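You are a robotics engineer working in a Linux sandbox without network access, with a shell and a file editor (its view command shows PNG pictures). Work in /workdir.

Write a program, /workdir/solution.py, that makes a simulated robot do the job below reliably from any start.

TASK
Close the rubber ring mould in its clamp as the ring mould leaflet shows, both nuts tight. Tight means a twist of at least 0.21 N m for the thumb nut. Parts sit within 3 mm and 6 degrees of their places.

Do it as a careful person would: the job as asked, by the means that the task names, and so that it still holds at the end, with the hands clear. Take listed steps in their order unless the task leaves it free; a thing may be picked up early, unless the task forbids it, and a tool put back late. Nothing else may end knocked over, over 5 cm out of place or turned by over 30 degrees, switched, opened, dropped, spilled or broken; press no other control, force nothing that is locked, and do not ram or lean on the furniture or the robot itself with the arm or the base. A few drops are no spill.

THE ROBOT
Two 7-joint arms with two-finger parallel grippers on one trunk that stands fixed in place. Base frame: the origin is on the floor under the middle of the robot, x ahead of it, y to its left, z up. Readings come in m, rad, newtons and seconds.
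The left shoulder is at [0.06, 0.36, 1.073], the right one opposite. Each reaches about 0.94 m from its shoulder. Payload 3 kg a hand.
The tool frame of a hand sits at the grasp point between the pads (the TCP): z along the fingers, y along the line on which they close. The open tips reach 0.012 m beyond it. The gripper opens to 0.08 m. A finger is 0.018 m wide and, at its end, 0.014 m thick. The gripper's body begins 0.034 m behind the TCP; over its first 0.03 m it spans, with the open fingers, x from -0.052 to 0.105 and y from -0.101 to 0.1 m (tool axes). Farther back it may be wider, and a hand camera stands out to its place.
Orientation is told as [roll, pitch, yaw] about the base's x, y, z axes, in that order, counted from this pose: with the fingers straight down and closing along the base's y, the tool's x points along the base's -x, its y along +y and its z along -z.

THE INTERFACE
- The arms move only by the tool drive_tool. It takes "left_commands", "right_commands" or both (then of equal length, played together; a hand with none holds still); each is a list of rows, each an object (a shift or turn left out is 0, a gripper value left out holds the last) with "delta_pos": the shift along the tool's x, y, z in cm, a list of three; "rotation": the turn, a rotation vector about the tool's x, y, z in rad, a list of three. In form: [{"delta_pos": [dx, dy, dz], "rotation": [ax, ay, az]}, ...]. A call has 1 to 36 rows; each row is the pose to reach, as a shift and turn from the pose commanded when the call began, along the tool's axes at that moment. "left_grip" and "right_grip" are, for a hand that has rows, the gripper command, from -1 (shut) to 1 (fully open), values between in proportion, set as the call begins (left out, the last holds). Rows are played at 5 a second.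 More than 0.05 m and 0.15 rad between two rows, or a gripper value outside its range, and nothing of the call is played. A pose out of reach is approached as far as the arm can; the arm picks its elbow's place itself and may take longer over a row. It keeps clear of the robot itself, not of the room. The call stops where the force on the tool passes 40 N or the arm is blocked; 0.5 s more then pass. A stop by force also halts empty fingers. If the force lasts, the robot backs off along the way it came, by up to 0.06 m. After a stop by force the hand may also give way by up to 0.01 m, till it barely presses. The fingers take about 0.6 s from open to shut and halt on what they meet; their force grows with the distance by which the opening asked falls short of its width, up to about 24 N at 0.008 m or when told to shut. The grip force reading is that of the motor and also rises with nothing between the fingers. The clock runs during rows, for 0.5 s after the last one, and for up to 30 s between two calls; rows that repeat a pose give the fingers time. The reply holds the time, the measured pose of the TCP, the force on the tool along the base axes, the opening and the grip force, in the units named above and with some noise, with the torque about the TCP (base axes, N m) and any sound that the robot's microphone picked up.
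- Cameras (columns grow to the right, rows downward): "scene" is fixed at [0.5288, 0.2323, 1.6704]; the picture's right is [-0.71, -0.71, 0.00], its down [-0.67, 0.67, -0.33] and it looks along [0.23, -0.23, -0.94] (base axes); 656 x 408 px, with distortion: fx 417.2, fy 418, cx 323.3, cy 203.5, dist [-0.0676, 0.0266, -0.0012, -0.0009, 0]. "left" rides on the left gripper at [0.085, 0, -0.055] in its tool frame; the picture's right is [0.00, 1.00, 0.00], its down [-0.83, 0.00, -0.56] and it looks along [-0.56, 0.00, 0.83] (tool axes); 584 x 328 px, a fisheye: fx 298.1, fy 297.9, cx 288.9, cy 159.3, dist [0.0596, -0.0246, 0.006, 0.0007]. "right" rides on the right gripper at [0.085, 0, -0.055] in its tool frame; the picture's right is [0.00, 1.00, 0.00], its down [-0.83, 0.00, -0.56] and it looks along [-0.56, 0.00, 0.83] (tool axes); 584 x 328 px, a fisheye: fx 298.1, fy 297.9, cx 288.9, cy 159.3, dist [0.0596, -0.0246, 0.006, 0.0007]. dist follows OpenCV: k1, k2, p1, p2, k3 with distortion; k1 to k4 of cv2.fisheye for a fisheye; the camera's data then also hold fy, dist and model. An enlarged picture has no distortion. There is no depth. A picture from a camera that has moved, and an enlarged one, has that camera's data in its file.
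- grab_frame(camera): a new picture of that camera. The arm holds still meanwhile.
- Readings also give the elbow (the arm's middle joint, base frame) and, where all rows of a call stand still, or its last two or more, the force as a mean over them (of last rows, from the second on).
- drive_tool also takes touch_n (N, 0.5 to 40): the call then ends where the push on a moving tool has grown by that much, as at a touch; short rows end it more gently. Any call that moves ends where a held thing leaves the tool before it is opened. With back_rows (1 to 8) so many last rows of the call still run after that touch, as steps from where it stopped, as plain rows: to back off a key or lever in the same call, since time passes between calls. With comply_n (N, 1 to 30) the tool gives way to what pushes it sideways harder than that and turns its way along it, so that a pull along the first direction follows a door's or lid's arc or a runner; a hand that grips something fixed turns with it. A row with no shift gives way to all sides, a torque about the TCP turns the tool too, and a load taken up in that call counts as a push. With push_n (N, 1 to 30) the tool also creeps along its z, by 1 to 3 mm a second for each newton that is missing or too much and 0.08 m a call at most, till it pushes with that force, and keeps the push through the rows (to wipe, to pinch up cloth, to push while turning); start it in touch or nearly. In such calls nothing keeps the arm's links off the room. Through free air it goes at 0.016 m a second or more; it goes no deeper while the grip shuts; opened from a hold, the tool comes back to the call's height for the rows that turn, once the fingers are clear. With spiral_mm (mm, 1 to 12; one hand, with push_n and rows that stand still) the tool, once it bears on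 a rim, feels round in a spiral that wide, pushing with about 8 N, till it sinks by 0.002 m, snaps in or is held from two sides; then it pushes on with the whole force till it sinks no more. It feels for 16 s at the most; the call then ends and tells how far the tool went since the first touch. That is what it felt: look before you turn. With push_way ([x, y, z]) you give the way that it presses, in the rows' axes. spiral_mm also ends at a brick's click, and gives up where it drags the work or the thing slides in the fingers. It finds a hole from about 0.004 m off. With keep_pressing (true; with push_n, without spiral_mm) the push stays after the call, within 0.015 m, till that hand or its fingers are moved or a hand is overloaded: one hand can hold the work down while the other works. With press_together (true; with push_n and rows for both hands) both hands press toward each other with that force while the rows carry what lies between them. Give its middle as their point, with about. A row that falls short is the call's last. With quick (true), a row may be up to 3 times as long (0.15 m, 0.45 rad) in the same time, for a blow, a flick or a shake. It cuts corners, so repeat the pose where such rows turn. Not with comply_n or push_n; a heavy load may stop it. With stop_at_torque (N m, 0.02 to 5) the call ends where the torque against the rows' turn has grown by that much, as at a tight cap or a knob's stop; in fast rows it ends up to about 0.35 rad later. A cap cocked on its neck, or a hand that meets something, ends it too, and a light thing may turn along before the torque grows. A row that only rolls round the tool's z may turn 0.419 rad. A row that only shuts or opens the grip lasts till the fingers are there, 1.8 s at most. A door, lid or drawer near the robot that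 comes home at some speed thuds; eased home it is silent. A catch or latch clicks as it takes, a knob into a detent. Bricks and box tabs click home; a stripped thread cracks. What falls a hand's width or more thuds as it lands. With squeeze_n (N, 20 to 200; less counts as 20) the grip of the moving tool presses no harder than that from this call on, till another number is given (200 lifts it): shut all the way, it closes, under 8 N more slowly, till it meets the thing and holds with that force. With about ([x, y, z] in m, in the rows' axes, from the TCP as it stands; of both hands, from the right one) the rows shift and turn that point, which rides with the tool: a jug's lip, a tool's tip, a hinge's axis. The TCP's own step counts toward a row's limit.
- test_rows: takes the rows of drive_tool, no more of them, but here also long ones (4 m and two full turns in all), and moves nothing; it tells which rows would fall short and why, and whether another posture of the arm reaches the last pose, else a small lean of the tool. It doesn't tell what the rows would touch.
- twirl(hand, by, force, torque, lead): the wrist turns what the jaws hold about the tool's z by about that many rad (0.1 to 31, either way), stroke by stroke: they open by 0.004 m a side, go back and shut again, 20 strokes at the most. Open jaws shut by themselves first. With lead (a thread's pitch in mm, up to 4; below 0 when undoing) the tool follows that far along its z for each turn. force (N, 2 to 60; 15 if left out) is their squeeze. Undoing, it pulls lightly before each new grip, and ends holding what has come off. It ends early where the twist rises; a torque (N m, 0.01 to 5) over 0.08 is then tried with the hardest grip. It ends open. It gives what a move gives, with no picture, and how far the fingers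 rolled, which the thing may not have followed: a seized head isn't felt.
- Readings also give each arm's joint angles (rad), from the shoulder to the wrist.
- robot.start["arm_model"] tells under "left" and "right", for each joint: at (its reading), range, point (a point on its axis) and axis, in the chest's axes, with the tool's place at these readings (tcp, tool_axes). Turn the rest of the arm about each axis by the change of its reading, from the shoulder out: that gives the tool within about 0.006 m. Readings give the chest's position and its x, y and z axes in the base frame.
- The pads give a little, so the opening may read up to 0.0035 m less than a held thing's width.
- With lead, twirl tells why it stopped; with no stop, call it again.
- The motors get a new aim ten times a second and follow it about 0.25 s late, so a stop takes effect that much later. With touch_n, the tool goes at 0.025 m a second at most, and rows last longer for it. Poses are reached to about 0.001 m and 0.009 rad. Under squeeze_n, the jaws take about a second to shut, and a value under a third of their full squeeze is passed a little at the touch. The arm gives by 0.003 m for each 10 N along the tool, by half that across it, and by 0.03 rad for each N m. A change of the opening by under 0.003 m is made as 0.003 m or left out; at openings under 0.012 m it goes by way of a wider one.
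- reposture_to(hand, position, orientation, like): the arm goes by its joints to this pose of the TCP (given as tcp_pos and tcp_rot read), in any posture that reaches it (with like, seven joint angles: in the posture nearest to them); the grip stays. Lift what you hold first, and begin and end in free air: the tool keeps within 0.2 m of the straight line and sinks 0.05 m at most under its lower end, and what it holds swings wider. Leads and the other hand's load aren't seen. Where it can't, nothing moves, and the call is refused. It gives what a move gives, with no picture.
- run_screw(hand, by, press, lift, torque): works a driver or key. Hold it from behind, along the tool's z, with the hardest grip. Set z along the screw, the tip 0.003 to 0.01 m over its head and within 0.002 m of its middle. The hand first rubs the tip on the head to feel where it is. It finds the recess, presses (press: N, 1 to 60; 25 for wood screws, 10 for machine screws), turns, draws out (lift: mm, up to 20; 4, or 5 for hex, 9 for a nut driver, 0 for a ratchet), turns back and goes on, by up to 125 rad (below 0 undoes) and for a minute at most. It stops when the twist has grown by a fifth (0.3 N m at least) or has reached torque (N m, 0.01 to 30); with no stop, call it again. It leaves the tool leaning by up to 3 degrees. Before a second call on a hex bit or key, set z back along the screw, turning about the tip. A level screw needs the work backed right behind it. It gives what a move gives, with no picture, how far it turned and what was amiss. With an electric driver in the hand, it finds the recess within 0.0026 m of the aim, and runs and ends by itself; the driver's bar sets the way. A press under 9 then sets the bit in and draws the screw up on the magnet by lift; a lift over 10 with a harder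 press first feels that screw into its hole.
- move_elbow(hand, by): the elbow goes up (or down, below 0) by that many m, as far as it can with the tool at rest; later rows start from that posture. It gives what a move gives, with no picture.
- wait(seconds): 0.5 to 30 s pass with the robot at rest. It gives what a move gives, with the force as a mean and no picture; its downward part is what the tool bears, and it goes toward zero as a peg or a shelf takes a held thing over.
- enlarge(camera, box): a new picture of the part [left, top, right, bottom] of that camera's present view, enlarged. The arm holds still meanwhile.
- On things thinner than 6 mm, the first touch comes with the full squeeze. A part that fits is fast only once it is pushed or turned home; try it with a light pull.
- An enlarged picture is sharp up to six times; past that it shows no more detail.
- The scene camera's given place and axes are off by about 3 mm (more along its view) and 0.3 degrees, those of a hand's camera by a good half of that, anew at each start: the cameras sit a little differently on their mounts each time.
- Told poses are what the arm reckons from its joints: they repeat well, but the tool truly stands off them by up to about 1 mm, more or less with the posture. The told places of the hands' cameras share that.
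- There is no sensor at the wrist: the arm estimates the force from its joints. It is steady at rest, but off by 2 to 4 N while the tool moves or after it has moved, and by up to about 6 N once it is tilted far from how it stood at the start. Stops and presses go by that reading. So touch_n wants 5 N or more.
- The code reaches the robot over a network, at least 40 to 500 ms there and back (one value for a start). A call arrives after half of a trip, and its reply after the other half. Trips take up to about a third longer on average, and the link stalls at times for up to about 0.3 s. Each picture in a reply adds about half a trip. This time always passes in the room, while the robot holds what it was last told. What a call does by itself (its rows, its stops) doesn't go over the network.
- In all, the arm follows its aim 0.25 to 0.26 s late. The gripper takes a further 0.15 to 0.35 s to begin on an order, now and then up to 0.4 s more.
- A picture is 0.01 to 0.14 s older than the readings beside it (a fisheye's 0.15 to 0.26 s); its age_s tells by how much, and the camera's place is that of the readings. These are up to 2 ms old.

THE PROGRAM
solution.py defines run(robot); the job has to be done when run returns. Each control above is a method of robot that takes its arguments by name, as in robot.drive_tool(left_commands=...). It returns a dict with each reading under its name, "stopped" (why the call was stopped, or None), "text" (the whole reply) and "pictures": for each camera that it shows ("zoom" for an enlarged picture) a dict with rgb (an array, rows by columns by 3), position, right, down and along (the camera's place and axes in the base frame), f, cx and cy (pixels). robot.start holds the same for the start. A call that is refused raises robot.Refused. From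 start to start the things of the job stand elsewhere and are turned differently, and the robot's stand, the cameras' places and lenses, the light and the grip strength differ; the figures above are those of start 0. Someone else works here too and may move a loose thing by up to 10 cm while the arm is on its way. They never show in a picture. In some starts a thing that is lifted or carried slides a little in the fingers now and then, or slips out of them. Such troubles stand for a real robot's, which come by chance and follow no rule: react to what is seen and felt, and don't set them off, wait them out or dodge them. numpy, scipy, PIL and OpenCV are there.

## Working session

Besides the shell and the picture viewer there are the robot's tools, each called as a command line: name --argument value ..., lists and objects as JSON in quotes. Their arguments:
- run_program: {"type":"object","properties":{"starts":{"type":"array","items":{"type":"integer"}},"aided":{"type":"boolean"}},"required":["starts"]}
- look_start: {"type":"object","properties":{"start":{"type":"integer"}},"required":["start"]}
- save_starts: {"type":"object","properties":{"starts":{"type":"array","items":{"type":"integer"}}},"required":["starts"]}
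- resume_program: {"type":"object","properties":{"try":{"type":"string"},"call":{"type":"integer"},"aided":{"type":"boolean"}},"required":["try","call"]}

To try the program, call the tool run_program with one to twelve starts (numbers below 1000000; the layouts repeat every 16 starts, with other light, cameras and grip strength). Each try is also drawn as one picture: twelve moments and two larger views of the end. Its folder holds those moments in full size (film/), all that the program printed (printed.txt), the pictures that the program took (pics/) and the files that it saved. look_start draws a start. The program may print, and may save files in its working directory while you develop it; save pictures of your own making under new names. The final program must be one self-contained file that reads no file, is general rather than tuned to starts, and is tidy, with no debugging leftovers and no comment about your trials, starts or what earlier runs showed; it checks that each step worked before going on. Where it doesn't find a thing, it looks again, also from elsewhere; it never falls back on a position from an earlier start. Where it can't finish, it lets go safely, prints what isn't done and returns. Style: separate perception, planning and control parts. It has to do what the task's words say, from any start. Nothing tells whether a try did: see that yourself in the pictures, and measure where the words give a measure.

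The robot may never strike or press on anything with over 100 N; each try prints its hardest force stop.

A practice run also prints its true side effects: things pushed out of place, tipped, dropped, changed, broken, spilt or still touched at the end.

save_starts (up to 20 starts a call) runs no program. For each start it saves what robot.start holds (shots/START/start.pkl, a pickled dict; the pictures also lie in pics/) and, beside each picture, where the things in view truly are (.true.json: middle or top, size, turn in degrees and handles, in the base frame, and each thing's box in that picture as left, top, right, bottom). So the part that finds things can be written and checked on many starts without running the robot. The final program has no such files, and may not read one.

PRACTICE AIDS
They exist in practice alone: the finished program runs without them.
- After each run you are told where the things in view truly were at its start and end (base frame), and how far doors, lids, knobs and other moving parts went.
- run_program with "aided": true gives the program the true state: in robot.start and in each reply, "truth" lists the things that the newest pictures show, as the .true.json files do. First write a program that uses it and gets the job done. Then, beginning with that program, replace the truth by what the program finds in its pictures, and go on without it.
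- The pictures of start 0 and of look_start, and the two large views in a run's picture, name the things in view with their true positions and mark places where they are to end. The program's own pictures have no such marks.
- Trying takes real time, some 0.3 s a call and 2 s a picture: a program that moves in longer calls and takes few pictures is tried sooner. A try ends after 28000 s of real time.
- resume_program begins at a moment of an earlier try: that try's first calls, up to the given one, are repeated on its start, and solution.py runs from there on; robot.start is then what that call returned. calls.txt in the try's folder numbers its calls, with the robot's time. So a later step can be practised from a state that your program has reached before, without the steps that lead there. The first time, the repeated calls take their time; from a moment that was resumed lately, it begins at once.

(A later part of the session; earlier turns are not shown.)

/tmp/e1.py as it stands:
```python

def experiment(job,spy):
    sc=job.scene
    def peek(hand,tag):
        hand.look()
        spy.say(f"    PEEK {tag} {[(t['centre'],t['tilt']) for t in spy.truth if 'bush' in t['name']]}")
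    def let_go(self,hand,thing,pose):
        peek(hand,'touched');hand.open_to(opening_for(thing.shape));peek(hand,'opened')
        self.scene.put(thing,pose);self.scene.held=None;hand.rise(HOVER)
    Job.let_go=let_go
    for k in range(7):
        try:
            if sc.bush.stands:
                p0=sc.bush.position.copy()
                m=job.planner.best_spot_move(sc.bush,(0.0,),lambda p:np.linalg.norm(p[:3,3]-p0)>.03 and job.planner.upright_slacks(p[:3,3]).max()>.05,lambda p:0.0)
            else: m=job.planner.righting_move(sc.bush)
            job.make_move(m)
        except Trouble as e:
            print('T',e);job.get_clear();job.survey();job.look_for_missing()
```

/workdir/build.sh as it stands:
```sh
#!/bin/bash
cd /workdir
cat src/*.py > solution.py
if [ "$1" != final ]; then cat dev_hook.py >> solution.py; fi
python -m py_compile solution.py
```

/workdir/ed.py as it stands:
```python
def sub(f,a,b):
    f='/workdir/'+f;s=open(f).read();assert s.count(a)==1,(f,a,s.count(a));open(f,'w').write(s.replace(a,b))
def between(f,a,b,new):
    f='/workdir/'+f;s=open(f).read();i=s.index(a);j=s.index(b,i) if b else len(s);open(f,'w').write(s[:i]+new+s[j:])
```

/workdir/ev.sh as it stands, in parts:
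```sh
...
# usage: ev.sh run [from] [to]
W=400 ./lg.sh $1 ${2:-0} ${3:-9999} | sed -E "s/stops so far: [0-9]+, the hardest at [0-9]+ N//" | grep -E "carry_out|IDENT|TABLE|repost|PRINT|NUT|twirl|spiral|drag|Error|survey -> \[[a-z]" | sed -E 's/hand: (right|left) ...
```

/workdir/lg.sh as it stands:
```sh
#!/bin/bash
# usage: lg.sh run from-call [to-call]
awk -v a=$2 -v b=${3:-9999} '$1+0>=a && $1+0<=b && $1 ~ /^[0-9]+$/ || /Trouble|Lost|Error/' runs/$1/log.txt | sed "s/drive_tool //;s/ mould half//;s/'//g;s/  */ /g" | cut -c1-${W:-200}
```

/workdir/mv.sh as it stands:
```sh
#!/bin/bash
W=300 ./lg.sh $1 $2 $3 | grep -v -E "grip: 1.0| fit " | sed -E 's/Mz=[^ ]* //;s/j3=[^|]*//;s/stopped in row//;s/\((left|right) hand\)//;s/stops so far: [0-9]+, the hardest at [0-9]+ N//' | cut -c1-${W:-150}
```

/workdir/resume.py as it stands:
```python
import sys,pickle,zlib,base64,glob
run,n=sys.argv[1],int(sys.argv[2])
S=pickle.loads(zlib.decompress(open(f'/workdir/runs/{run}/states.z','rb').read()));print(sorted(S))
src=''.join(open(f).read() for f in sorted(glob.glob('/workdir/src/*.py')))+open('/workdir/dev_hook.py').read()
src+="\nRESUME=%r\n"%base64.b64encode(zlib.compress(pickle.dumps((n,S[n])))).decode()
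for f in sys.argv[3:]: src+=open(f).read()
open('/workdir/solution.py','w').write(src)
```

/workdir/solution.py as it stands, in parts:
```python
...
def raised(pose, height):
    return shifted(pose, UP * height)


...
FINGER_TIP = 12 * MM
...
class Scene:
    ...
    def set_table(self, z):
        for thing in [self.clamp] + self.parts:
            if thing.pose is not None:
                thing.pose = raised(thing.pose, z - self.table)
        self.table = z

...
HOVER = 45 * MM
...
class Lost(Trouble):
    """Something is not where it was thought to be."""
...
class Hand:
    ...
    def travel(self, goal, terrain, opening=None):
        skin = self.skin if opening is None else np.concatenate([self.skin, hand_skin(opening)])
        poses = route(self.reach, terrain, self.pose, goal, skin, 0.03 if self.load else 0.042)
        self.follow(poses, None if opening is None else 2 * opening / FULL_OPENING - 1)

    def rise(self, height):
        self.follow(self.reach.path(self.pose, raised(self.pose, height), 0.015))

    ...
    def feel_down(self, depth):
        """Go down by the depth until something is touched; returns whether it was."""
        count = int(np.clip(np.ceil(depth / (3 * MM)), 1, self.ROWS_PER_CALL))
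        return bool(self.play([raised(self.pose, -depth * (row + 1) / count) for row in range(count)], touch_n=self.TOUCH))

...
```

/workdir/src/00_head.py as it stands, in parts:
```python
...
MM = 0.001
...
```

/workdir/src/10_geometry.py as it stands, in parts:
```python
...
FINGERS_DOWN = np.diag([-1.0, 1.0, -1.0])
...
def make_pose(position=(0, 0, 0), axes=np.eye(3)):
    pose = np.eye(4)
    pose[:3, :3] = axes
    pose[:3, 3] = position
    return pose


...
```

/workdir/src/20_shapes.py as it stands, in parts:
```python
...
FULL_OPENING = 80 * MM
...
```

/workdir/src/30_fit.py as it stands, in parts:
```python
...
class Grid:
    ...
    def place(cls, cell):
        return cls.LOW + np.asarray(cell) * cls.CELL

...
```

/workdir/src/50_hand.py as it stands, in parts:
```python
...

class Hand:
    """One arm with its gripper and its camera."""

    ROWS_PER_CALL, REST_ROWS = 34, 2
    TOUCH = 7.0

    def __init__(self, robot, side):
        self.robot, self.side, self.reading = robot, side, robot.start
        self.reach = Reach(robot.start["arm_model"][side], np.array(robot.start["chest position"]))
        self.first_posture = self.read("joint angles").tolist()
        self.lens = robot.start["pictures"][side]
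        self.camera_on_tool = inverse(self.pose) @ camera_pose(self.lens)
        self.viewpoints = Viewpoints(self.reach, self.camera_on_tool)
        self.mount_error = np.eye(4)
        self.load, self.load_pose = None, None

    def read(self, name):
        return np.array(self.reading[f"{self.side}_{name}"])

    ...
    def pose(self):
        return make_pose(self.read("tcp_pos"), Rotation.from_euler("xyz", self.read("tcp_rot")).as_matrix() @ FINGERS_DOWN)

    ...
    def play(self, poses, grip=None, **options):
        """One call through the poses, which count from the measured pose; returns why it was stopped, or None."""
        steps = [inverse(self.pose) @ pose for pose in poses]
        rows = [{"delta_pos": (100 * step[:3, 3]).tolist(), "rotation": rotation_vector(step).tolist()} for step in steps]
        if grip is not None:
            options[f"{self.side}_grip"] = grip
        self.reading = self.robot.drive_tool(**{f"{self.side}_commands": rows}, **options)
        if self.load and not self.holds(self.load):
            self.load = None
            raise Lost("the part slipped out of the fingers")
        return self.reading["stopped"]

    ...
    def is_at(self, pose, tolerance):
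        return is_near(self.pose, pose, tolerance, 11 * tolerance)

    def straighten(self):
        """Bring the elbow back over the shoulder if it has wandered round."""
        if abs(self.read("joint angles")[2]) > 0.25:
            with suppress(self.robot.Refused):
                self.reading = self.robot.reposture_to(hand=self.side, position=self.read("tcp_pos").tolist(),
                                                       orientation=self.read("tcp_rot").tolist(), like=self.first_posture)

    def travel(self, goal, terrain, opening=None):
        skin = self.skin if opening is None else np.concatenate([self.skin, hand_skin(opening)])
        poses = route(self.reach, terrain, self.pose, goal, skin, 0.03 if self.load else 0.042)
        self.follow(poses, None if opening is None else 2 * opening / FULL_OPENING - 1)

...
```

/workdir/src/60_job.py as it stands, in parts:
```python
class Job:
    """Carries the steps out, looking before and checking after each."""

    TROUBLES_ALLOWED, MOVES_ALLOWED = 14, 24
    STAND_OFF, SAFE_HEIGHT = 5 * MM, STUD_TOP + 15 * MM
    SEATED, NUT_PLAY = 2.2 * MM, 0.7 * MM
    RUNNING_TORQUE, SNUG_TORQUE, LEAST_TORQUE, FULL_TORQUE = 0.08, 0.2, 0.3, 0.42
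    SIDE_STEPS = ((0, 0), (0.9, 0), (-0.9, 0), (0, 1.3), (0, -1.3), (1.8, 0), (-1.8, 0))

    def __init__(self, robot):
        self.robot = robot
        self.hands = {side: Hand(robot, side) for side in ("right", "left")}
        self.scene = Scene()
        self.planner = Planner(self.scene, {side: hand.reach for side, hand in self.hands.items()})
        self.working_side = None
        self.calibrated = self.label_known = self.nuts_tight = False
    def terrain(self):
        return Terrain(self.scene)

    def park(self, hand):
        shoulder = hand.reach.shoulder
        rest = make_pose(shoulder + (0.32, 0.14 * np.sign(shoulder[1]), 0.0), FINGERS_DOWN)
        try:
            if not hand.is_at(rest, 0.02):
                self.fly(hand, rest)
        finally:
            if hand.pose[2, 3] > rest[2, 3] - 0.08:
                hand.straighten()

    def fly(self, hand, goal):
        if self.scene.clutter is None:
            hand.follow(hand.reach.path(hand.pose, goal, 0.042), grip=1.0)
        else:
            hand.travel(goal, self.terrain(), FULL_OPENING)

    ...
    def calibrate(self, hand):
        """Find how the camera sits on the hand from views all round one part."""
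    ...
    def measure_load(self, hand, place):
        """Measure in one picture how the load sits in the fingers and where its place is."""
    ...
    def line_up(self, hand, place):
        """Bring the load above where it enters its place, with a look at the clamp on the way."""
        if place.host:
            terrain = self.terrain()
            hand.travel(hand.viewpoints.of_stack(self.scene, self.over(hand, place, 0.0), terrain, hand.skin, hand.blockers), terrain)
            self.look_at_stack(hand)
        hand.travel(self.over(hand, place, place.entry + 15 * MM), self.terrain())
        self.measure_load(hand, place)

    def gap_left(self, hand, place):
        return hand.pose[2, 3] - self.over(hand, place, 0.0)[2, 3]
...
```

resume_program --try "022_start43" --call 47 --aided true

```text
start 43: the program ran to its end; ended at 408 s after 136 calls; force stops 0; side effects: none; picture: runs/023_start43/film.png
truly, at the start (base frame, m): mould clamp middle [0.683, -0.018, 0.776], turned -99.0 degrees; yellow mould half middle [0.725, 0.226, 0.748], turned -105.0 degrees; pink mould half middle [0.76, -0.159, 0.748], turned -155.0 degrees; pressure plate middle [0.501, 0.021, 0.744], turned -76.0 degrees; slim brass core middle [0.571, 0.056, 0.751], turned -108.0 degrees; stout brass core middle [0.615, 0.206, 0.751], turned 99.0 degrees; brass sprue bush middle [0.513, -0.034, 0.757], turned -54.0 degrees; thumb nut middle [0.509, -0.197, 0.747], turned 155.0 degrees; thumb nut middle [0.586, -0.044, 0.747], turned 154.0 degrees; black case middle [0.58, 0.31, 0.749], turned -94.0 degrees; orange case middle [0.67, 0.305, 0.749], turned -82.0 degrees; white card box right front ear middle [0.533, 0.392, 0.741], turned to -0.0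 degrees (shut 90.0, open 0.0); white card box right side middle [0.618, 0.392, 0.741], turned to 0.0 degrees (shut 90.0, open 0.0); bush block middle [0.72, 0.14, 0.75], turned -90.0 degrees; white card box right back ear middle [0.701, 0.392, 0.741], turned to 0.0 degrees (shut 90.0, open 0.0); white card box front wall middle [0.535, 0.5, 0.741], turned to -0.0 degrees (shut 90.0, open 0.0)
truly, at the end (base frame, m): mould clamp middle [0.683, -0.018, 0.776], turned -99.0 degrees; yellow mould half middle [0.725, 0.226, 0.748], turned -105.0 degrees; pink mould half middle [0.76, -0.159, 0.748], turned -155.0 degrees; pressure plate middle [0.501, 0.021, 0.744], turned -76.0 degrees; slim brass core middle [0.571, 0.056, 0.751], turned -108.0 degrees; stout brass core middle [0.615, 0.206, 0.751], turned 99.0 degrees; brass sprue bush middle [0.506, -0.141, 0.748], turned -74.0 degrees; thumb nut middle [0.509, -0.197, 0.747], turned 155.0 degrees; thumb nut middle [0.586, -0.044, 0.747], turned 154.0 degrees; white card box inner wall middle [0.486, 0.5, 0.741], turned to 0.0 degrees (shut 90.0, open 0.0); white card box wall top middle [0.51, 0.5, 0.741], turned to -0.0 degrees (shut 90.0, open 0.0); white card box front wall middle [0.535, 0.5, 0.741], turned to -0.0 degrees (shut 90.0, open 0.0); white card box left front ear middle [0.533, 0.608, 0.741], turned to -0.0 degrees (shut 90.0, open 0.0); white card box right front ear middle [0.533, 0.392, 0.741], turned to -0.0 degrees (shut 90.0, open 0.0); bush block middle [0.72, 0.14, 0.75], turned -90.0 degrees; white card box middle [0.618, 0.5, 0.741], turned -90.0 degrees
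truly, parts that move: white card box right front ear turns from 90 (shut) to 0 (open) degrees: -0 at the start, -0 to -0 on the way, -0 at the end; white card box right side turns from 90 (shut) to 0 (open) degrees: 0 at the start, 0 to 0 on the way, 0 at the end; white card box right back ear turns from 90 (shut) to 0 (open) degrees: 0 at the start, 0 to 0 on the way, 0 at the end; white card box front wall turns from 90 (shut) to 0 (open) degrees: -0 at the start, -0 to -0 on the way, -0 at the end; white card box inner wall turns from 90 (shut) to 0 (open) degrees: 0 at the start, 0 to 0 on the way, 0 at the end; white card box wall top turns from 90 (shut) to 0 (open) degrees: -0 at the start, -0 to -0 on the way, -0 at the end; white card box left front ear turns from 90 (shut) to 0 (open) degrees: -0 at the start, -0 to -0 on the way, -0 at the end; white card box left side turns from 90 (shut) to 0 (open) degrees: 0 at the start, 0 to 0 on the way, 0 at the end
```

```bash
cd /workdir && W=330 ./lg.sh 023_start43 47 | grep -E "carry_out|PEEK|IDENT|MEAS|PRINT|Error|repost" | sed -E 's/\(stout core[^)]*\)[^)]*\), //;s/\(slim core[^)]*\)[^)]*\), //;s/np.float64//g;s/array//g' | cut -c1-170
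```

```text
 47 0 carry_out sprue bush right cost=0.9 host=None tilt=[0.0, 0.0]
 48 131 reposture_to l n=0 {hand: left, position: [0.3788, 0.5, 1.0743], orientation: [-0.001, 0.0, 0.003], like: [0.175, -0.14, 0.115, 2.318, 0.019, 0.962, 0.278]} p=[ 3
 58 151 MEAS slid=[ 0.1 -0.3 -0.3] off=[ 0.2 -0.4 14.3] r=[-1.1 0.3 0.2]
 61 155 PEEK touched [([0.544, -0.079, 0.757], 1), ([0.72, 0.14, 0.75], 0)]
 63 157 PEEK opened [([0.543, -0.081, 0.757], 7), ([0.72, 0.14, 0.75], 0)]
 66 163 IDENT sprue bush True [(sprue bush, ([ 537.3, -122.9, 774.5]), 180, err=[-0.7 0.1 0.5] 0.0)]
 66 163 carry_out sprue bush left cost=1.4 host=None tilt=[0.51, 0.87]
 75 188 MEAS slid=[ 0.3 -0.7 -2.5] off=[ 0.6 0.2 12.7] r=[ 2.5 -4.5 0.4]
 80 196 PEEK touched [([0.538, -0.121, 0.752], 105), ([0.72, 0.14, 0.75], 0)]
 82 198 PEEK opened [([0.537, -0.127, 0.748], 90), ([0.72, 0.14, 0.75], 0)]
 85 214 reposture_to l n=0 {hand: left, position: [0.3807, 0.4997, 1.0738], orientation: [0.005, 0.0, -0.002], like: [0.175, -0.14, 0.115, 2.318, 0.019, 0.962, 0.278]} p=
 87 218 IDENT sprue bush True [(sprue bush, ([ 522.7, -134.7, 748.4]), 90, err=[0.5 0.7 0.4] 0.0)]
 87 218 carry_out sprue bush right cost=0.5 host=None tilt=[0.0, 0.0]
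 88 220 reposture_to l n=0 {hand: left, position: [0.3812, 0.4994, 1.0741], orientation: [0.005, 0.0, -0.005], like: [0.175, -0.14, 0.115, 2.318, 0.019, 0.962, 0.278]} p=
 90 222 IDENT sprue bush True [(sprue bush, ([ 523.1, -134.6, 748.2]), 90, err=[0.9 0.7 0.2] 0.0)]
 97 239 MEAS slid=[ 0.2 -0.9 2.3] off=[ 1. -1.1 17.1] r=[-1.7 -1.8 -0. ]
100 242 PEEK touched [([0.531, -0.143, 0.748], 88), ([0.72, 0.14, 0.75], 0)]
102 245 PEEK opened [([0.531, -0.143, 0.748], 90), ([0.72, 0.14, 0.75], 0)]
104 249 reposture_to l n=0 {hand: left, position: [0.3812, 0.4994, 1.0742], orientation: [0.005, 0.0, -0.005], like: [0.175, -0.14, 0.115, 2.318, 0.019, 0.962, 0.278]} p=
106 254 IDENT sprue bush True [(sprue bush, ([ 542.6, -155. , 748.5]), 90, err=[-0.3 0.1 0.5] 0.0)]
106 254 carry_out sprue bush left cost=1.6 host=None tilt=[0.51, 1.06]
108 263 reposture_to r n=0 {hand: right, position: [0.3794, -0.5, 1.0725], orientation: [0.004, 0.0, 0.002], like: [0.176, -0.429, 0.098, 2.522, 0.047, 1.045, 0.241]} p=[
116 284 MEAS slid=[ 2.5 -1.1 -0.1] off=[ 2.4 -1.3 15.3] r=[-1.3 -3.9 0. ]
119 288 PEEK touched [([0.551, -0.157, 0.757], 4), ([0.72, 0.14, 0.75], 0)]
121 290 PEEK opened [([0.549, -0.158, 0.757], 3), ([0.72, 0.14, 0.75], 0)]
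124 307 reposture_to l n=0 {hand: left, position: [0.3806, 0.5014, 1.0704], orientation: [0.0, 0.0, -0.002], like: [0.175, -0.14, 0.115, 2.318, 0.019, 0.962, 0.278]} p=[ 
126 311 IDENT sprue bush True [(sprue bush, ([ 550.3, -156.9, 740.5]), 0, err=[0.3 0.1 0.5] 0.0)]
126 311 carry_out sprue bush right cost=0.5 host=None tilt=[0.0, 0.0]
127 313 reposture_to l n=0 {hand: left, position: [0.3806, 0.5016, 1.0711], orientation: [-0.003, -0.002, 0.0], like: [0.175, -0.14, 0.115, 2.318, 0.019, 0.962, 0.278]} p
136 327 MEAS slid=[-0.3 0.4 0.6] off=[-0.2 0.5 15.5] r=[ 0.3 -0. -0. ]
140 332 PEEK touched [([0.551, -0.127, 0.757], 0), ([0.72, 0.14, 0.75], 0)]
142 335 PEEK opened [([0.55, -0.127, 0.757], 0), ([0.72, 0.14, 0.75], 0)]
144 339 reposture_to l n=0 {hand: left, position: [0.3806, 0.5014, 1.0709], orientation: [-0.003, -0.002, 0.0], like: [0.175, -0.14, 0.115, 2.318, 0.019, 0.962, 0.278]} p
146 342 IDENT sprue bush True [(sprue bush, ([ 549.8, -126.9, 740.5]), 0, err=[-0.2 0.1 0.5] 0.0)]
146 342 carry_out sprue bush right cost=0.4 host=None tilt=[0.0, 0.0]
147 344 reposture_to l n=0 {hand: left, position: [0.3806, 0.5014, 1.0709], orientation: [-0.003, -0.002, 0.0], like: [0.175, -0.14, 0.115, 2.318, 0.019, 0.962, 0.278]} p
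156 358 MEAS slid=[-0.7 0. -0.1] off=[-0.5 0.3 14.6] r=[-0.5 -0.1 -0.3]
159 362 PEEK touched [([0.52, -0.127, 0.757], 0), ([0.72, 0.14, 0.75], 0)]
161 364 PEEK opened [([0.519, -0.129, 0.757], 7), ([0.72, 0.14, 0.75], 0)]
163 368 reposture_to l n=0 {hand: left, position: [0.3806, 0.5014, 1.0709], orientation: [-0.003, -0.002, 0.0], like: [0.175, -0.14, 0.115, 2.318, 0.019, 0.962, 0.278]} p
165 371 IDENT sprue bush True [(sprue bush, ([ 502.2, -168.4, 774.6]), 180, err=[ 0.2 -0.4 0.6] 0.0)]
165 371 carry_out sprue bush right cost=2.0 host=None tilt=[0.51, 0.87]
166 375 reposture_to l n=0 {hand: left, position: [0.3806, 0.5014, 1.0709], orientation: [-0.003, -0.002, 0.0], like: [0.175, -0.14, 0.115, 2.318, 0.019, 0.962, 0.278]} p
174 394 MEAS slid=[ 0.2 0.7 -2.4] off=[ 0.2 0.5 13.2] r=[-1.7 5.4 -0.3]
177 398 PEEK touched [([0.504, -0.139, 0.751], 102), ([0.72, 0.14, 0.75], 0)]
179 400 PEEK opened [([0.506, -0.141, 0.748], 90), ([0.72, 0.14, 0.75], 0)]
181 404 reposture_to l n=0 {hand: left, position: [0.3806, 0.5014, 1.0709], orientation: [-0.003, -0.002, 0.0], like: [0.175, -0.14, 0.115, 2.318, 0.019, 0.962, 0.278]} p
183 408 IDENT sprue bush True [(sprue bush, ([ 522.7, -136.5, 748.5]), 90, err=[ 0.3 -0. 0.5] 0.0)]
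```

```bash
cd /workdir && grep -E "reposture" runs/023_start43/log.txt | sed -E 's/\{.*\}//' | cut -c1-200 | head -8; grep -E "^ *(8[3-4]|107|12[23]) " runs/023_start43/log.txt | grep drive | cut -c1-170; W=200 ./lg.sh 023_start43 59 64 | grep -v " fit "; W=200 ./lg.sh 023_start43 107 123 | grep -v " fit " | sed 's/Mz=[^ ]*//'
```

```text
 48   131   reposture_to l n=0  p=[ 378.9  499.5 1073.9] F=[-0.8 -1.5  3.3] Mz=-0.13 w=80.0 j3=-0.25 j7=-0.26 ez=1.37 | 
 85   214   reposture_to l n=0  p=[ 381.2  499.4 1074.1] F=[-0.3 -2.9  0. ] Mz=-0.09 w=79.4 j3=-0.26 j7=-0.26 ez=1.37 | 
 88   220   reposture_to l n=0  p=[ 381.2  499.4 1074.2] F=[-0.4 -2.6  2.1] Mz=-0.09 w=79.4 j3=-0.26 j7=-0.26 ez=1.37 | 
104   249   reposture_to l n=0  p=[ 381.1  499.7 1074.4] F=[-1.2 -2.5  2.8] Mz=-0.11 w=79.4 j3=-0.26 j7=-0.26 ez=1.37 | 
108   263   reposture_to r n=0  p=[ 379.4 -500.2 1072.1] F=[-0.3  0.9  1. ] Mz=0.08 w=80.0 j3=-0.29 j7=-0.25 ez=1.37 | 
124   307   reposture_to l n=0  p=[ 380.6  501.6 1071.1] F=[-1.1 -3.8  0.4] Mz=-0.06 w=80.0 j3=-0.26 j7=-0.27 ez=1.37 | 
127   313   reposture_to l n=0  p=[ 380.6  501.4 1070.9] F=[-0.8 -3.2  2.4] Mz=-0.03 w=80.0 j3=-0.26 j7=-0.27 ez=1.37 | 
144   339   reposture_to l n=0  p=[ 380.6  501.4 1070.9] F=[ 1.3 -2.5  2.3] Mz=-0.08 w=80.0 j3=-0.26 j7=-0.27 ez=1.37 | 
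 83   201   drive_tool l n=8 {} p=[ 537.7 -121.4  800.2] F=[-0.6 -2.7  2. ] Mz=-0.02 w=24.8 j3=-0.64 j7=-1.18 ez=1.21 | 
 84   207   drive_tool l n=27 {'left_grip': 1.0} p=[ 380.7  499.7 1073.8] F=[-0.1 -2.5  1.6] Mz=-0.14 w=79.4 j3=-2.54 j7=-0.79 ez=1.35 | 
107   261   drive_tool r n=14 {'right_grip': 1.0} p=[ 379.4 -500.  1072.5] F=[ 0.1 -0.9  0.2] Mz=-0.20 w=80.0 j3=0.31 j7=-0.60 ez=1.37 | 
122   293   drive_tool l n=8 {} p=[ 541.4 -154.6  814.7] F=[-0.7 -2.3  2. ] Mz=0.01 w=23.6 j3=-1.14 j7=-1.30 ez=1.12 | 
123   302   drive_tool l n=34 {'left_grip': 1.0} p=[ 380.6  501.4 1070.4] F=[ 1.1 -2.   2.8] Mz=-0.10 w=80.0 j3=-2.39 j7=-0.92 ez=1.32 | 
 59 153 r n=3 {} p=[543.6 -78.9 777.6] F=[-0.3 -0.3 0. ] Mz=0.08 w=14.9 j3=0.41 j7=0.86 ez=1.29 | 
 60 155 r n=3 {touch_n: 7.0} p=[543.6 -78.7 774.4] F=[-1.2 -1.1 0.3] Mz=0.14 w=14.9 j3=0.41 j7=0.86 ez=1.29 | stopped in row 3 (right hand): TOUCH
 61 155 PEEK touched [([0.544, -0.079, 0.757], 1), ([0.72, 0.14, 0.75], 0)]
 62 157 r n=1 {right_grip: -0.4} p=[543.7 -78.7 774.4] F=[-1.1 -0.9 0.1] Mz=0.14 w=23.9 j3=0.41 j7=0.86 ez=1.29 | 
 63 157 PEEK opened [([0.543, -0.081, 0.757], 7), ([0.72, 0.14, 0.75], 0)]
 64 160 r n=8 {} p=[544.2 -78.7 819.1] F=[ 0.5 -0.4 0.5] Mz=-0.10 w=23.9 j3=0.47 j7=0.81 ez=1.31 | 
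107 261 r n=14 {right_grip: 1.0} p=[ 379.4 -500. 1072.5] F=[ 0.1 -0.9 0.2]  w=80.0 j3=0.31 j7=-0.60 ez=1.37 | 
108 263 reposture_to r n=0 {hand: right, position: [0.3794, -0.5, 1.0725], orientation: [0.004, 0.0, 0.002], like: [0.176, -0.429, 0.098, 2.522, 0.047, 1.045, 0.241]} p=[ 379.4 -500.2 1072.1] F=[-0.3 
109 268 l n=21 {left_grip: -0.4} p=[ 522. -134. 802.6] F=[-0.5 -2.5 2.3]  w=23.9 j3=-0.02 j7=-0.18 ez=1.26 | 
111 270 l n=3 {} p=[ 522.1 -134.1 796.9] F=[ 0.9 -2.1 3.3]  w=23.9 j3=-0.02 j7=-0.17 ez=1.25 | 
112 274 l n=14 {touch_n: 7.0} p=[ 522.4 -134.7 758.1] F=[-0.6 -1.9 3.6]  w=23.9 j3=0.00 j7=-0.17 ez=1.23 | 
113 275 l n=1 {left_grip: -1.0} p=[ 522.3 -134.7 758.3] F=[-0.7 -2. 3.7]  w=14.6 j3=0.00 j7=-0.17 ez=1.23 | 
114 277 l n=4 {} p=[ 522.1 -134.2 772.9] F=[-0.4 -0.7 0.9]  w=14.6 j3=-0.01 j7=-0.17 ez=1.24 | 
114 277 line_up 
115 284 l n=30 {} p=[ 542.2 -155. 784.8] F=[-2.2 -1.3 3.9]  w=14.6 j3=-1.18 j7=-1.23 ez=1.06 | 
116 284 MEAS slid=[ 2.5 -1.1 -0.1] off=[ 2.4 -1.3 15.3] r=[-1.3 -3.9 0. ]
116 284 push_home 
117 286 l n=3 {} p=[ 542.2 -154.5 773.5] F=[0. 0.7 2.4]  w=14.6 j3=-1.12 j7=-1.27 ez=1.08 | 
118 288 l n=3 {touch_n: 7.0} p=[ 542.2 -154.9 769.8] F=[-0.5 -1.4 3.2]  w=14.6 j3=-1.12 j7=-1.26 ez=1.08 | stopped in row 3 (left hand): TOUCH
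119 288 PEEK touched [([0.551, -0.157, 0.757], 4), ([0.72, 0.14, 0.75], 0)]
120 290 l n=1 {left_grip: -0.4} p=[ 542.2 -154.9 769.9] F=[-0.6 -1.2 3.1]  w=23.6 j3=-1.12 j7=-1.26 ez=1.08 | 
121 290 PEEK opened [([0.549, -0.158, 0.757], 3), ([0.72, 0.14, 0.75], 0)]
122 293 l n=8 {} p=[ 541.4 -154.6 814.7] F=[-0.7 -2.3 2. ]  w=23.6 j3=-1.14 j7=-1.30 ez=1.12 | 
123 302 l n=34 {left_grip: 1.0} p=[ 380.6 501.4 1070.4] F=[ 1.1 -2. 2.8]  w=80.0 j3=-2.39 j7=-0.92 ez=1.32 | 
```

```bash
cd /workdir && python - <<'E'
from ed import *
f='src/50_hand.py'
between(f,'    def straighten','    def travel','''    def straighten(self, posture):
        """Bring the elbow back over the shoulder if it has wandered round."""
        if abs(self.read("joint angles")[2]) > 0.25:
            with suppress(self.robot.Refused):
                self.reading = self.robot.reposture_to(hand=self.side, position=self.read("tcp_pos").tolist(),
                                                       orientation=self.read("tcp_rot").tolist(), like=list(posture))

''')
sub(f,'''        self.first_posture = self.read("joint angles").tolist()\n''','')
sub(f,'''        self.load = None
        self.play([self.pose], 2 * opening / FULL_OPENING - 1)
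''','''        """Open the fingers; a round load is first left to steady itself between them."""
        load, self.load = self.load, None
        if load and load.is_round:
            self.play([self.pose] * 12, grip_command(load.width + 2.2 * MM))
        self.play([self.pose], grip_command(opening))
''')
sub(f,"else 2 * opening / FULL_OPENING - 1)","else grip_command(opening))")
sub(f,"class Hand:",'''def grip_command(opening):
    return 2 * opening / FULL_OPENING - 1


class Hand:''')
f='src/60_job.py'
between(f,"        shoulder = hand.reach.shoulder\n","    def fly",'''        shoulder = hand.reach.shoulder
        rest = make_pose(shoulder + (0.32, 0.14 * np.sign(shoulder[1]), 0.0), FINGERS_DOWN)
        if not hand.is_at(rest, 0.02):
            try:
                self.fly(hand, rest)
            finally:
                if hand.pose[2, 3] > rest[2, 3] - 0.08:
                    hand.straighten(self.REST_POSTURE)

''')
sub(f,"    SIDE_STEPS =","    REST_POSTURE = (-0.41, -0.5, 0.0, 2.5, 0.0, 1.1, -0.41)\n    SIDE_STEPS =")
sub(f,'''self.terrain())
        self.measure_load(hand, place)
''','''self.terrain())
        if place.host or not hand.load.is_round:
            self.measure_load(hand, place)
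''')
E
sed -i 's/range(7)/range(9)/' /tmp/e1.py; python resume.py 022_start43 47 /tmp/e1.py >/dev/null
```

```text
(no output)
```

resume_program --try "022_start43" --call 47 --aided true

```text
start 43: the program ran to its end; ended at 440 s after 159 calls; force stops 0; side effects: none; picture: runs/024_start43/film.png
truly, at the start (base frame, m): mould clamp middle [0.683, -0.018, 0.776], turned -99.0 degrees; yellow mould half middle [0.725, 0.226, 0.748], turned -105.0 degrees; pink mould half middle [0.76, -0.159, 0.748], turned -155.0 degrees; pressure plate middle [0.501, 0.021, 0.744], turned -76.0 degrees; slim brass core middle [0.571, 0.056, 0.751], turned -108.0 degrees; stout brass core middle [0.615, 0.206, 0.751], turned 99.0 degrees; brass sprue bush middle [0.513, -0.034, 0.757], turned -54.0 degrees; thumb nut middle [0.509, -0.197, 0.747], turned 155.0 degrees; thumb nut middle [0.586, -0.044, 0.747], turned 154.0 degrees; black case middle [0.58, 0.31, 0.749], turned -94.0 degrees; orange case middle [0.67, 0.305, 0.749], turned -82.0 degrees; white card box right front ear middle [0.533, 0.392, 0.741], turned to -0.0 degrees (shut 90.0, open 0.0); white card box right side middle [0.618, 0.392, 0.741], turned to 0.0 degrees (shut 90.0, open 0.0); bush block middle [0.72, 0.14, 0.75], turned -90.0 degrees; white card box right back ear middle [0.701, 0.392, 0.741], turned to 0.0 degrees (shut 90.0, open 0.0); white card box front wall middle [0.535, 0.5, 0.741], turned to -0.0 degrees (shut 90.0, open 0.0)
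truly, at the end (base frame, m): mould clamp middle [0.683, -0.018, 0.776], turned -99.0 degrees; yellow mould half middle [0.725, 0.226, 0.748], turned -105.0 degrees; pink mould half middle [0.76, -0.159, 0.748], turned -155.0 degrees; pressure plate middle [0.501, 0.021, 0.744], turned -76.0 degrees; slim brass core middle [0.571, 0.056, 0.751], turned -108.0 degrees; stout brass core middle [0.615, 0.206, 0.751], turned 99.0 degrees; brass sprue bush middle [0.47, -0.128, 0.757], turned -166.0 degrees; thumb nut middle [0.509, -0.197, 0.747], turned 155.0 degrees; thumb nut middle [0.586, -0.044, 0.747], turned 154.0 degrees; white card box inner wall middle [0.486, 0.5, 0.741], turned to 0.0 degrees (shut 90.0, open 0.0); white card box wall top middle [0.51, 0.5, 0.741], turned to -0.0 degrees (shut 90.0, open 0.0); white card box front wall middle [0.535, 0.5, 0.741], turned to -0.0 degrees (shut 90.0, open 0.0); white card box right front ear middle [0.533, 0.392, 0.741], turned to -0.0 degrees (shut 90.0, open 0.0); white card box left front ear middle [0.533, 0.608, 0.741], turned to -0.0 degrees (shut 90.0, open 0.0); white card box middle [0.618, 0.5, 0.741], turned -90.0 degrees; bush block middle [0.72, 0.14, 0.75], turned -90.0 degrees
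truly, parts that move: white card box right front ear turns from 90 (shut) to 0 (open) degrees: -0 at the start, -0 to -0 on the way, -0 at the end; white card box right side turns from 90 (shut) to 0 (open) degrees: 0 at the start, 0 to 0 on the way, 0 at the end; white card box right back ear turns from 90 (shut) to 0 (open) degrees: 0 at the start, 0 to 0 on the way, 0 at the end; white card box front wall turns from 90 (shut) to 0 (open) degrees: -0 at the start, -0 to -0 on the way, -0 at the end; white card box inner wall turns from 90 (shut) to 0 (open) degrees: 0 at the start, 0 to 0 on the way, 0 at the end; white card box wall top turns from 90 (shut) to 0 (open) degrees: -0 at the start, -0 to -0 on the way, -0 at the end; white card box left front ear turns from 90 (shut) to 0 (open) degrees: -0 at the start, -0 to -0 on the way, -0 at the end; white card box left side turns from 90 (shut) to 0 (open) degrees: 0 at the start, 0 to 0 on the way, 0 at the end
```

```bash
cd /workdir && cat > pk.sh <<'E'
#!/bin/bash
W=400 ./lg.sh $1 ${2:-0} | grep -E "carry_out|PEEK|IDENT|INPLACE|PRINT|Error|repost|survey ->|TABLE|MOUNT" | sed -E 's/np.float64//g;s/array//g;s/, \(\[0.72, 0.14, 0.75\], 0\)//;s/\{hand.*\}//;s/F=.*j3/j3/' | cut -c1-${C:-130}
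E
chmod +x pk.sh; ./pk.sh 024_start43 | grep -v -E "IDENT|carry_out.*0.0, 0.0" ; grep -c IDENT runs/024_start43/log.txt; grep "n=12" runs/024_start43/log.txt | cut -c1-150 | head -3
```

```text
 58 151 PEEK touched [([0.543, -0.079, 0.757], 1)]
 61 156 PEEK opened [([0.543, -0.079, 0.757], 1)]
 75 180 PEEK touched [([0.543, -0.109, 0.757], 0)]
 78 185 PEEK opened [([0.543, -0.109, 0.757], 0)]
 92 209 PEEK touched [([0.513, -0.108, 0.757], 0)]
 95 214 PEEK opened [([0.513, -0.108, 0.757], 0)]
110 239 PEEK touched [([0.483, -0.108, 0.757], 2)]
113 245 PEEK opened [([0.482, -0.11, 0.757], 8)]
116 250 carry_out sprue bush left cost=1.4 host=None tilt=[0.51, 0.87]
128 281 PEEK touched [([0.477, -0.153, 0.751], 101)]
131 286 PEEK opened [([0.475, -0.154, 0.748], 90)]
134 303 reposture_to l n=0  p=[ 380.7 501.5 1072.2] j3=0.11 j7=-0.48 ez=1.38 | 
136 306 carry_out sprue bush left cost=2.1 host=None tilt=[0.51, 1.06]
147 335 PEEK touched [([0.469, -0.158, 0.757], 0)]
150 341 PEEK opened [([0.469, -0.158, 0.757], 0)]
153 353 reposture_to l n=0  p=[ 378.8 499. 1075.4] j3=0.09 j7=-0.47 ez=1.37 | 
166 375 PEEK touched [([0.469, -0.128, 0.757], 0)]
169 380 PEEK opened [([0.469, -0.127, 0.757], 0)]
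182 401 PEEK touched [([0.469, -0.157, 0.757], 1)]
185 406 PEEK opened [([0.469, -0.157, 0.757], 0)]
200 430 PEEK touched [([0.469, -0.127, 0.757], 2)]
203 435 PEEK opened [([0.469, -0.127, 0.757], 2)]
9
 59   155   drive_tool r n=12 {'right_grip': -0.54} p=[544.  -79.  774.5] F=[ 0.5 -0.6  1.3] Mz=-0.08 w=18.0 j3=0.41 j7=0.86 ez=1.29 | 
 76   184   drive_tool r n=12 {'right_grip': -0.54} p=[ 543.2 -108.9  774.4] F=[-0.8  0.2  0.6] Mz=0.06 w=18.0 j3=0.40 j7=0.83 ez=1.29 | 
 93   212   drive_tool r n=12 {'right_grip': -0.54} p=[ 512.6 -108.4  774.4] F=[-0.3 -0.1  1.1] Mz=-0.05 w=18.0 j3=0.38 j7=0.87 ez=1.31 | 
```

```bash
cd /workdir && python - <<'E'
from ed import *
f='src/60_job.py'
between(f,"        hand.travel(raised(tool, 14 * MM)","    def calibrate(self",'''        hand.travel(raised(tool, 24 * MM), self.terrain(), 0.02)
        touched = hand.feel_down(48 * MM)
        self.scene.set_table(hand.pose[2, 3] - FINGER_TIP)
        hand.rise(HOVER)
        if not touched:
            raise Lost("the table is not as high as it looked")

''')
E
./build.sh && python -m pyflakes solution.py 2>/dev/null | head
```

```text
(no output)
```

run_program --starts '[50,51,52,53,54,55,56,58,59,61,62,63]'

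```text
start 50: the program ran to its end; ended at 1191 s after 310 calls; force stops 0; side effects: none; picture: runs/025_start50/film.png
truly, at the start (base frame, m): mould clamp middle [0.579, 0.036, 0.776], turned 106.0 degrees; yellow mould half middle [0.528, 0.251, 0.748], turned -147.0 degrees; pink mould half middle [0.561, -0.114, 0.748], turned 122.0 degrees; pressure plate middle [0.429, 0.04, 0.744], turned -86.0 degrees; slim brass core middle [0.694, 0.099, 0.751], turned -44.0 degrees; stout brass core middle [0.678, -0.107, 0.751], turned -40.0 degrees; brass sprue bush middle [0.689, 0.057, 0.757], turned -16.0 degrees; thumb nut middle [0.472, -0.084, 0.747], turned 164.0 degrees; thumb nut middle [0.445, 0.262, 0.747], turned -129.0 degrees; black case middle [0.53, 0.36, 0.749], turned -94.0 degrees; orange case middle [0.62, 0.355, 0.749], turned -82.0 degrees; white card box right front ear middle [0.483, 0.442, 0.741], turned to -0.0 degrees (shut 90.0, open 0.0); white card box right side middle [0.568, 0.442, 0.741], turned to 0.0 degrees (shut 90.0, open 0.0); bush block middle [0.67, 0.19, 0.75], turned -90.0 degrees; white card box right back ear middle [0.651, 0.442, 0.741], turned to 0.0 degrees (shut 90.0, open 0.0); white card box front wall middle [0.485, 0.55, 0.741], turned to -0.0 degrees (shut 90.0, open 0.0)
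truly, at the end (base frame, m): mould clamp middle [0.574, 0.033, 0.776], turned 103.0 degrees; yellow mould half middle [0.575, 0.033, 0.76], turned 103.0 degrees; pink mould half middle [0.575, 0.033, 0.776], turned 103.0 degrees; pressure plate middle [0.574, 0.033, 0.788], turned -77.0 degrees; slim brass core middle [0.579, 0.016, 0.771], turned 22.0 degrees; stout brass core middle [0.571, 0.048, 0.771], turned -43.0 degrees; brass sprue bush middle [0.592, 0.037, 0.789], turned -28.0 degrees; thumb nut middle [0.587, -0.022, 0.799], turned 118.0 degrees; thumb nut middle [0.561, 0.087, 0.799], turned 163.0 degrees; white card box inner wall middle [0.436, 0.55, 0.741], turned to 0.0 degrees (shut 90.0, open 0.0); white card box wall top middle [0.46, 0.55, 0.741], turned to -0.0 degrees (shut 90.0, open 0.0); white card box front wall middle [0.485, 0.55, 0.741], turned to -0.0 degrees (shut 90.0, open 0.0); white card box right front ear middle [0.483, 0.442, 0.741], turned to -0.0 degrees (shut 90.0, open 0.0); white card box left front ear middle [0.483, 0.658, 0.741], turned to -0.0 degrees (shut 90.0, open 0.0); black case middle [0.53, 0.36, 0.749], turned -94.0 degrees; white card box middle [0.568, 0.55, 0.741], turned -90.0 degrees
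truly, parts that move: white card box right front ear turns from 90 (shut) to 0 (open) degrees: -0 at the start, -0 to -0 on the way, -0 at the end; white card box right side turns from 90 (shut) to 0 (open) degrees: 0 at the start, 0 to 0 on the way, 0 at the end; white card box right back ear turns from 90 (shut) to 0 (open) degrees: 0 at the start, 0 to 0 on the way, 0 at the end; white card box front wall turns from 90 (shut) to 0 (open) degrees: -0 at the start, -0 to -0 on the way, -0 at the end; white card box inner wall turns from 90 (shut) to 0 (open) degrees: 0 at the start, 0 to 0 on the way, 0 at the end; white card box wall top turns from 90 (shut) to 0 (open) degrees: -0 at the start, -0 to -0 on the way, -0 at the end; white card box left front ear turns from 90 (shut) to 0 (open) degrees: -0 at the start, -0 to -0 on the way, -0 at the end; white card box right lid wing turns from 90 (shut) to 0 (open) degrees: 0 at the start, 0 to 0 on the way, 0 at the end
279 Set back: the part slipped out of the fingers.
310 The mould is closed and both nuts are tight.

start 51: the program ran to its end; ended at 1101 s after 293 calls; force stops 0; side effects: none; picture: runs/025_start51/film.png
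truly, at the start (base frame, m): mould clamp middle [0.559, -0.043, 0.776], turned 38.0 degrees; yellow mould half middle [0.479, 0.184, 0.748], turned -167.0 degrees; pink mould half middle [0.632, -0.213, 0.748], turned 62.0 degrees; pressure plate middle [0.608, 0.179, 0.744], turned 179.0 degrees; slim brass core middle [0.396, -0.037, 0.751], turned -170.0 degrees; stout brass core middle [0.689, -0.122, 0.751], turned 23.0 degrees; brass sprue bush middle [0.703, -0.001, 0.757], turned 166.0 degrees; thumb nut middle [0.564, 0.09, 0.747], turned 109.0 degrees; thumb nut middle [0.519, -0.217, 0.747], turned 164.0 degrees; bush block middle [0.67, 0.09, 0.75], turned -90.0 degrees; orange case middle [0.62, 0.255, 0.749], turned -82.0 degrees; black case middle [0.53, 0.26, 0.749], turned -94.0 degrees; ring mould leaflet middle [0.909, -0.01, 0.873], turned -71.0 degrees; white card box right side middle [0.568, 0.342, 0.741], turned to 0.0 degrees (shut 90.0, open 0.0); white card box right back ear middle [0.651, 0.342, 0.741], turned to 0.0 degrees (shut 90.0, open 0.0); white card box right front ear middle [0.483, 0.342, 0.741], turned to -0.0 degrees (shut 90.0, open 0.0)
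truly, at the end (base frame, m): mould clamp middle [0.558, -0.041, 0.776], turned 39.0 degrees; yellow mould half middle [0.558, -0.04, 0.76], turned 39.0 degrees; pink mould half middle [0.559, -0.04, 0.776], turned 38.0 degrees; pressure plate middle [0.559, -0.041, 0.788], turned -141.0 degrees; slim brass core middle [0.546, -0.05, 0.771], turned -175.0 degrees; stout brass core middle [0.571, -0.03, 0.771], turned 17.0 degrees; brass sprue bush middle [0.57, -0.054, 0.789], turned 173.0 degrees; thumb nut middle [0.514, -0.076, 0.799], turned 84.0 degrees; thumb nut middle [0.602, -0.006, 0.799], turned 102.0 degrees; white card box inner wall middle [0.436, 0.45, 0.741], turned to 0.0 degrees (shut 90.0, open 0.0); white card box wall top middle [0.46, 0.45, 0.741], turned to -0.0 degrees (shut 90.0, open 0.0); white card box front wall middle [0.485, 0.45, 0.741], turned to -0.0 degrees (shut 90.0, open 0.0); white card box left front ear middle [0.483, 0.558, 0.741], turned to -0.0 degrees (shut 90.0, open 0.0); white card box right front ear middle [0.483, 0.342, 0.741], turned to -0.0 degrees (shut 90.0, open 0.0); red case middle [0.53, 0.64, 0.749], turned -85.0 degrees; white card box middle [0.568, 0.45, 0.741], turned -90.0 degrees
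truly, parts that move: white card box right side turns from 90 (shut) to 0 (open) degrees: 0 at the start, 0 to 0 on the way, 0 at the end; white card box right back ear turns from 90 (shut) to 0 (open) degrees: 0 at the start, 0 to 0 on the way, 0 at the end; white card box right front ear turns from 90 (shut) to 0 (open) degrees: -0 at the start, -0 to -0 on the way, -0 at the end; white card box inner wall turns from 90 (shut) to 0 (open) degrees: 0 at the start, 0 to 0 on the way, 0 at the end; white card box wall top turns from 90 (shut) to 0 (open) degrees: -0 at the start, -0 to -0 on the way, -0 at the end; white card box front wall turns from 90 (shut) to 0 (open) degrees: -0 at the start, -0 to -0 on the way, -0 at the end; white card box left front ear turns from 90 (shut) to 0 (open) degrees: -0 at the start, -0 to -0 on the way, -0 at the end; white card box right lid wing turns from 90 (shut) to 0 (open) degrees: 0 at the start, 0 to 0 on the way, 0 at the end
125 Set back: the part slipped out of the fingers.
293 The mould is closed and both nuts are tight.

start 52: the program ran to its end; ended at 1576 s after 498 calls; force stops 2, the hardest at 40 N; side effects: none; picture: runs/025_start52/film.png
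truly, at the start (base frame, m): mould clamp middle [0.729, 0.117, 0.776], turned 162.0 degrees; yellow mould half middle [0.507, 0.245, 0.748], turned -46.0 degrees; pink mould half middle [0.7, -0.009, 0.748], turned 68.0 degrees; pressure plate middle [0.554, 0.003, 0.744], turned -71.0 degrees; slim brass core middle [0.779, 0.254, 0.751], turned -33.0 degrees; stout brass core middle [0.817, 0.241, 0.751], turned 173.0 degrees; brass sprue bush middle [0.527, 0.129, 0.757], turned -31.0 degrees; thumb nut middle [0.469, -0.045, 0.747], turned -11.0 degrees; thumb nut middle [0.508, -0.107, 0.747], turned 20.0 degrees; black case middle [0.58, 0.41, 0.749], turned -94.0 degrees; orange case middle [0.67, 0.405, 0.749], turned -82.0 degrees; bush block middle [0.72, 0.24, 0.75], turned -90.0 degrees; white card box right front ear middle [0.533, 0.492, 0.741], turned to -0.0 degrees (shut 90.0, open 0.0); white card box right side middle [0.618, 0.492, 0.741], turned to 0.0 degrees (shut 90.0, open 0.0); white card box right back ear middle [0.701, 0.492, 0.741], turned to 0.0 degrees (shut 90.0, open 0.0)
truly, at the end (base frame, m): mould clamp middle [0.74, 0.141, 0.776], turned 160.0 degrees; yellow mould half middle [0.74, 0.14, 0.76], turned 160.0 degrees; pink mould half middle [0.739, 0.141, 0.776], turned 162.0 degrees; pressure plate middle [0.739, 0.142, 0.788], turned -19.0 degrees; slim brass core middle [0.756, 0.135, 0.771], turned -30.0 degrees; stout brass core middle [0.724, 0.146, 0.771], turned 172.0 degrees; brass sprue bush middle [0.744, 0.157, 0.789], turned 35.0 degrees; thumb nut middle [0.792, 0.122, 0.799], turned -49.0 degrees; thumb nut middle [0.687, 0.159, 0.799], turned -42.0 degrees; white card box inner wall middle [0.486,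 0.6, 0.741], turned to 0.0 degrees (shut 90.0, open 0.0); white card box right front ear middle [0.533, 0.492, 0.741], turned to -0.0 degrees (shut 90.0, open 0.0); white card box wall top middle [0.51, 0.6, 0.741], turned to -0.0 degrees (shut 90.0, open 0.0); white card box front wall middle [0.535, 0.6, 0.741], turned to -0.0 degrees (shut 90.0, open 0.0); black case middle [0.58, 0.41, 0.749], turned -94.0 degrees; white card box right side middle [0.618, 0.492, 0.741], turned to 0.0 degrees (shut 90.0, open 0.0); white card box left front ear middle [0.533, 0.708, 0.741], turned to -0.0 degrees (shut 90.0, open 0.0)
truly, parts that move: white card box right front ear turns from 90 (shut) to 0 (open) degrees: -0 at the start, -0 to -0 on the way, -0 at the end; white card box right side turns from 90 (shut) to 0 (open) degrees: 0 at the start, 0 to 0 on the way, 0 at the end; white card box right back ear turns from 90 (shut) to 0 (open) degrees: 0 at the start, 0 to 0 on the way, 0 at the end; white card box inner wall turns from 90 (shut) to 0 (open) degrees: 0 at the start, 0 to 0 on the way, 0 at the end; white card box wall top turns from 90 (shut) to 0 (open) degrees: -0 at the start, -0 to -0 on the way, -0 at the end; white card box front wall turns from 90 (shut) to 0 (open) degrees: -0 at the start, -0 to -0 on the way, -0 at the end; white card box left front ear turns from 90 (shut) to 0 (open) degrees: -0 at the start, -0 to -0 on the way, -0 at the end; white card box right lid wing turns from 90 (shut) to 0 (open) degrees: 0 at the start, 0 to 0 on the way, 0 at the end
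39 Set back: the clamp is not where it was.
145 Set back: the part slipped out of the fingers.
331 Set back: the left hand met something on its way.
350 Planning anew: the sprue bush lies otherwise than was planned for.
457 Set back: the sprue bush does not go home.
498 The mould is closed and both nuts are tight.

start 53: the program ran to its end; ended at 1023 s after 298 calls; force stops 0; side effects: none; picture: runs/025_start53/film.png
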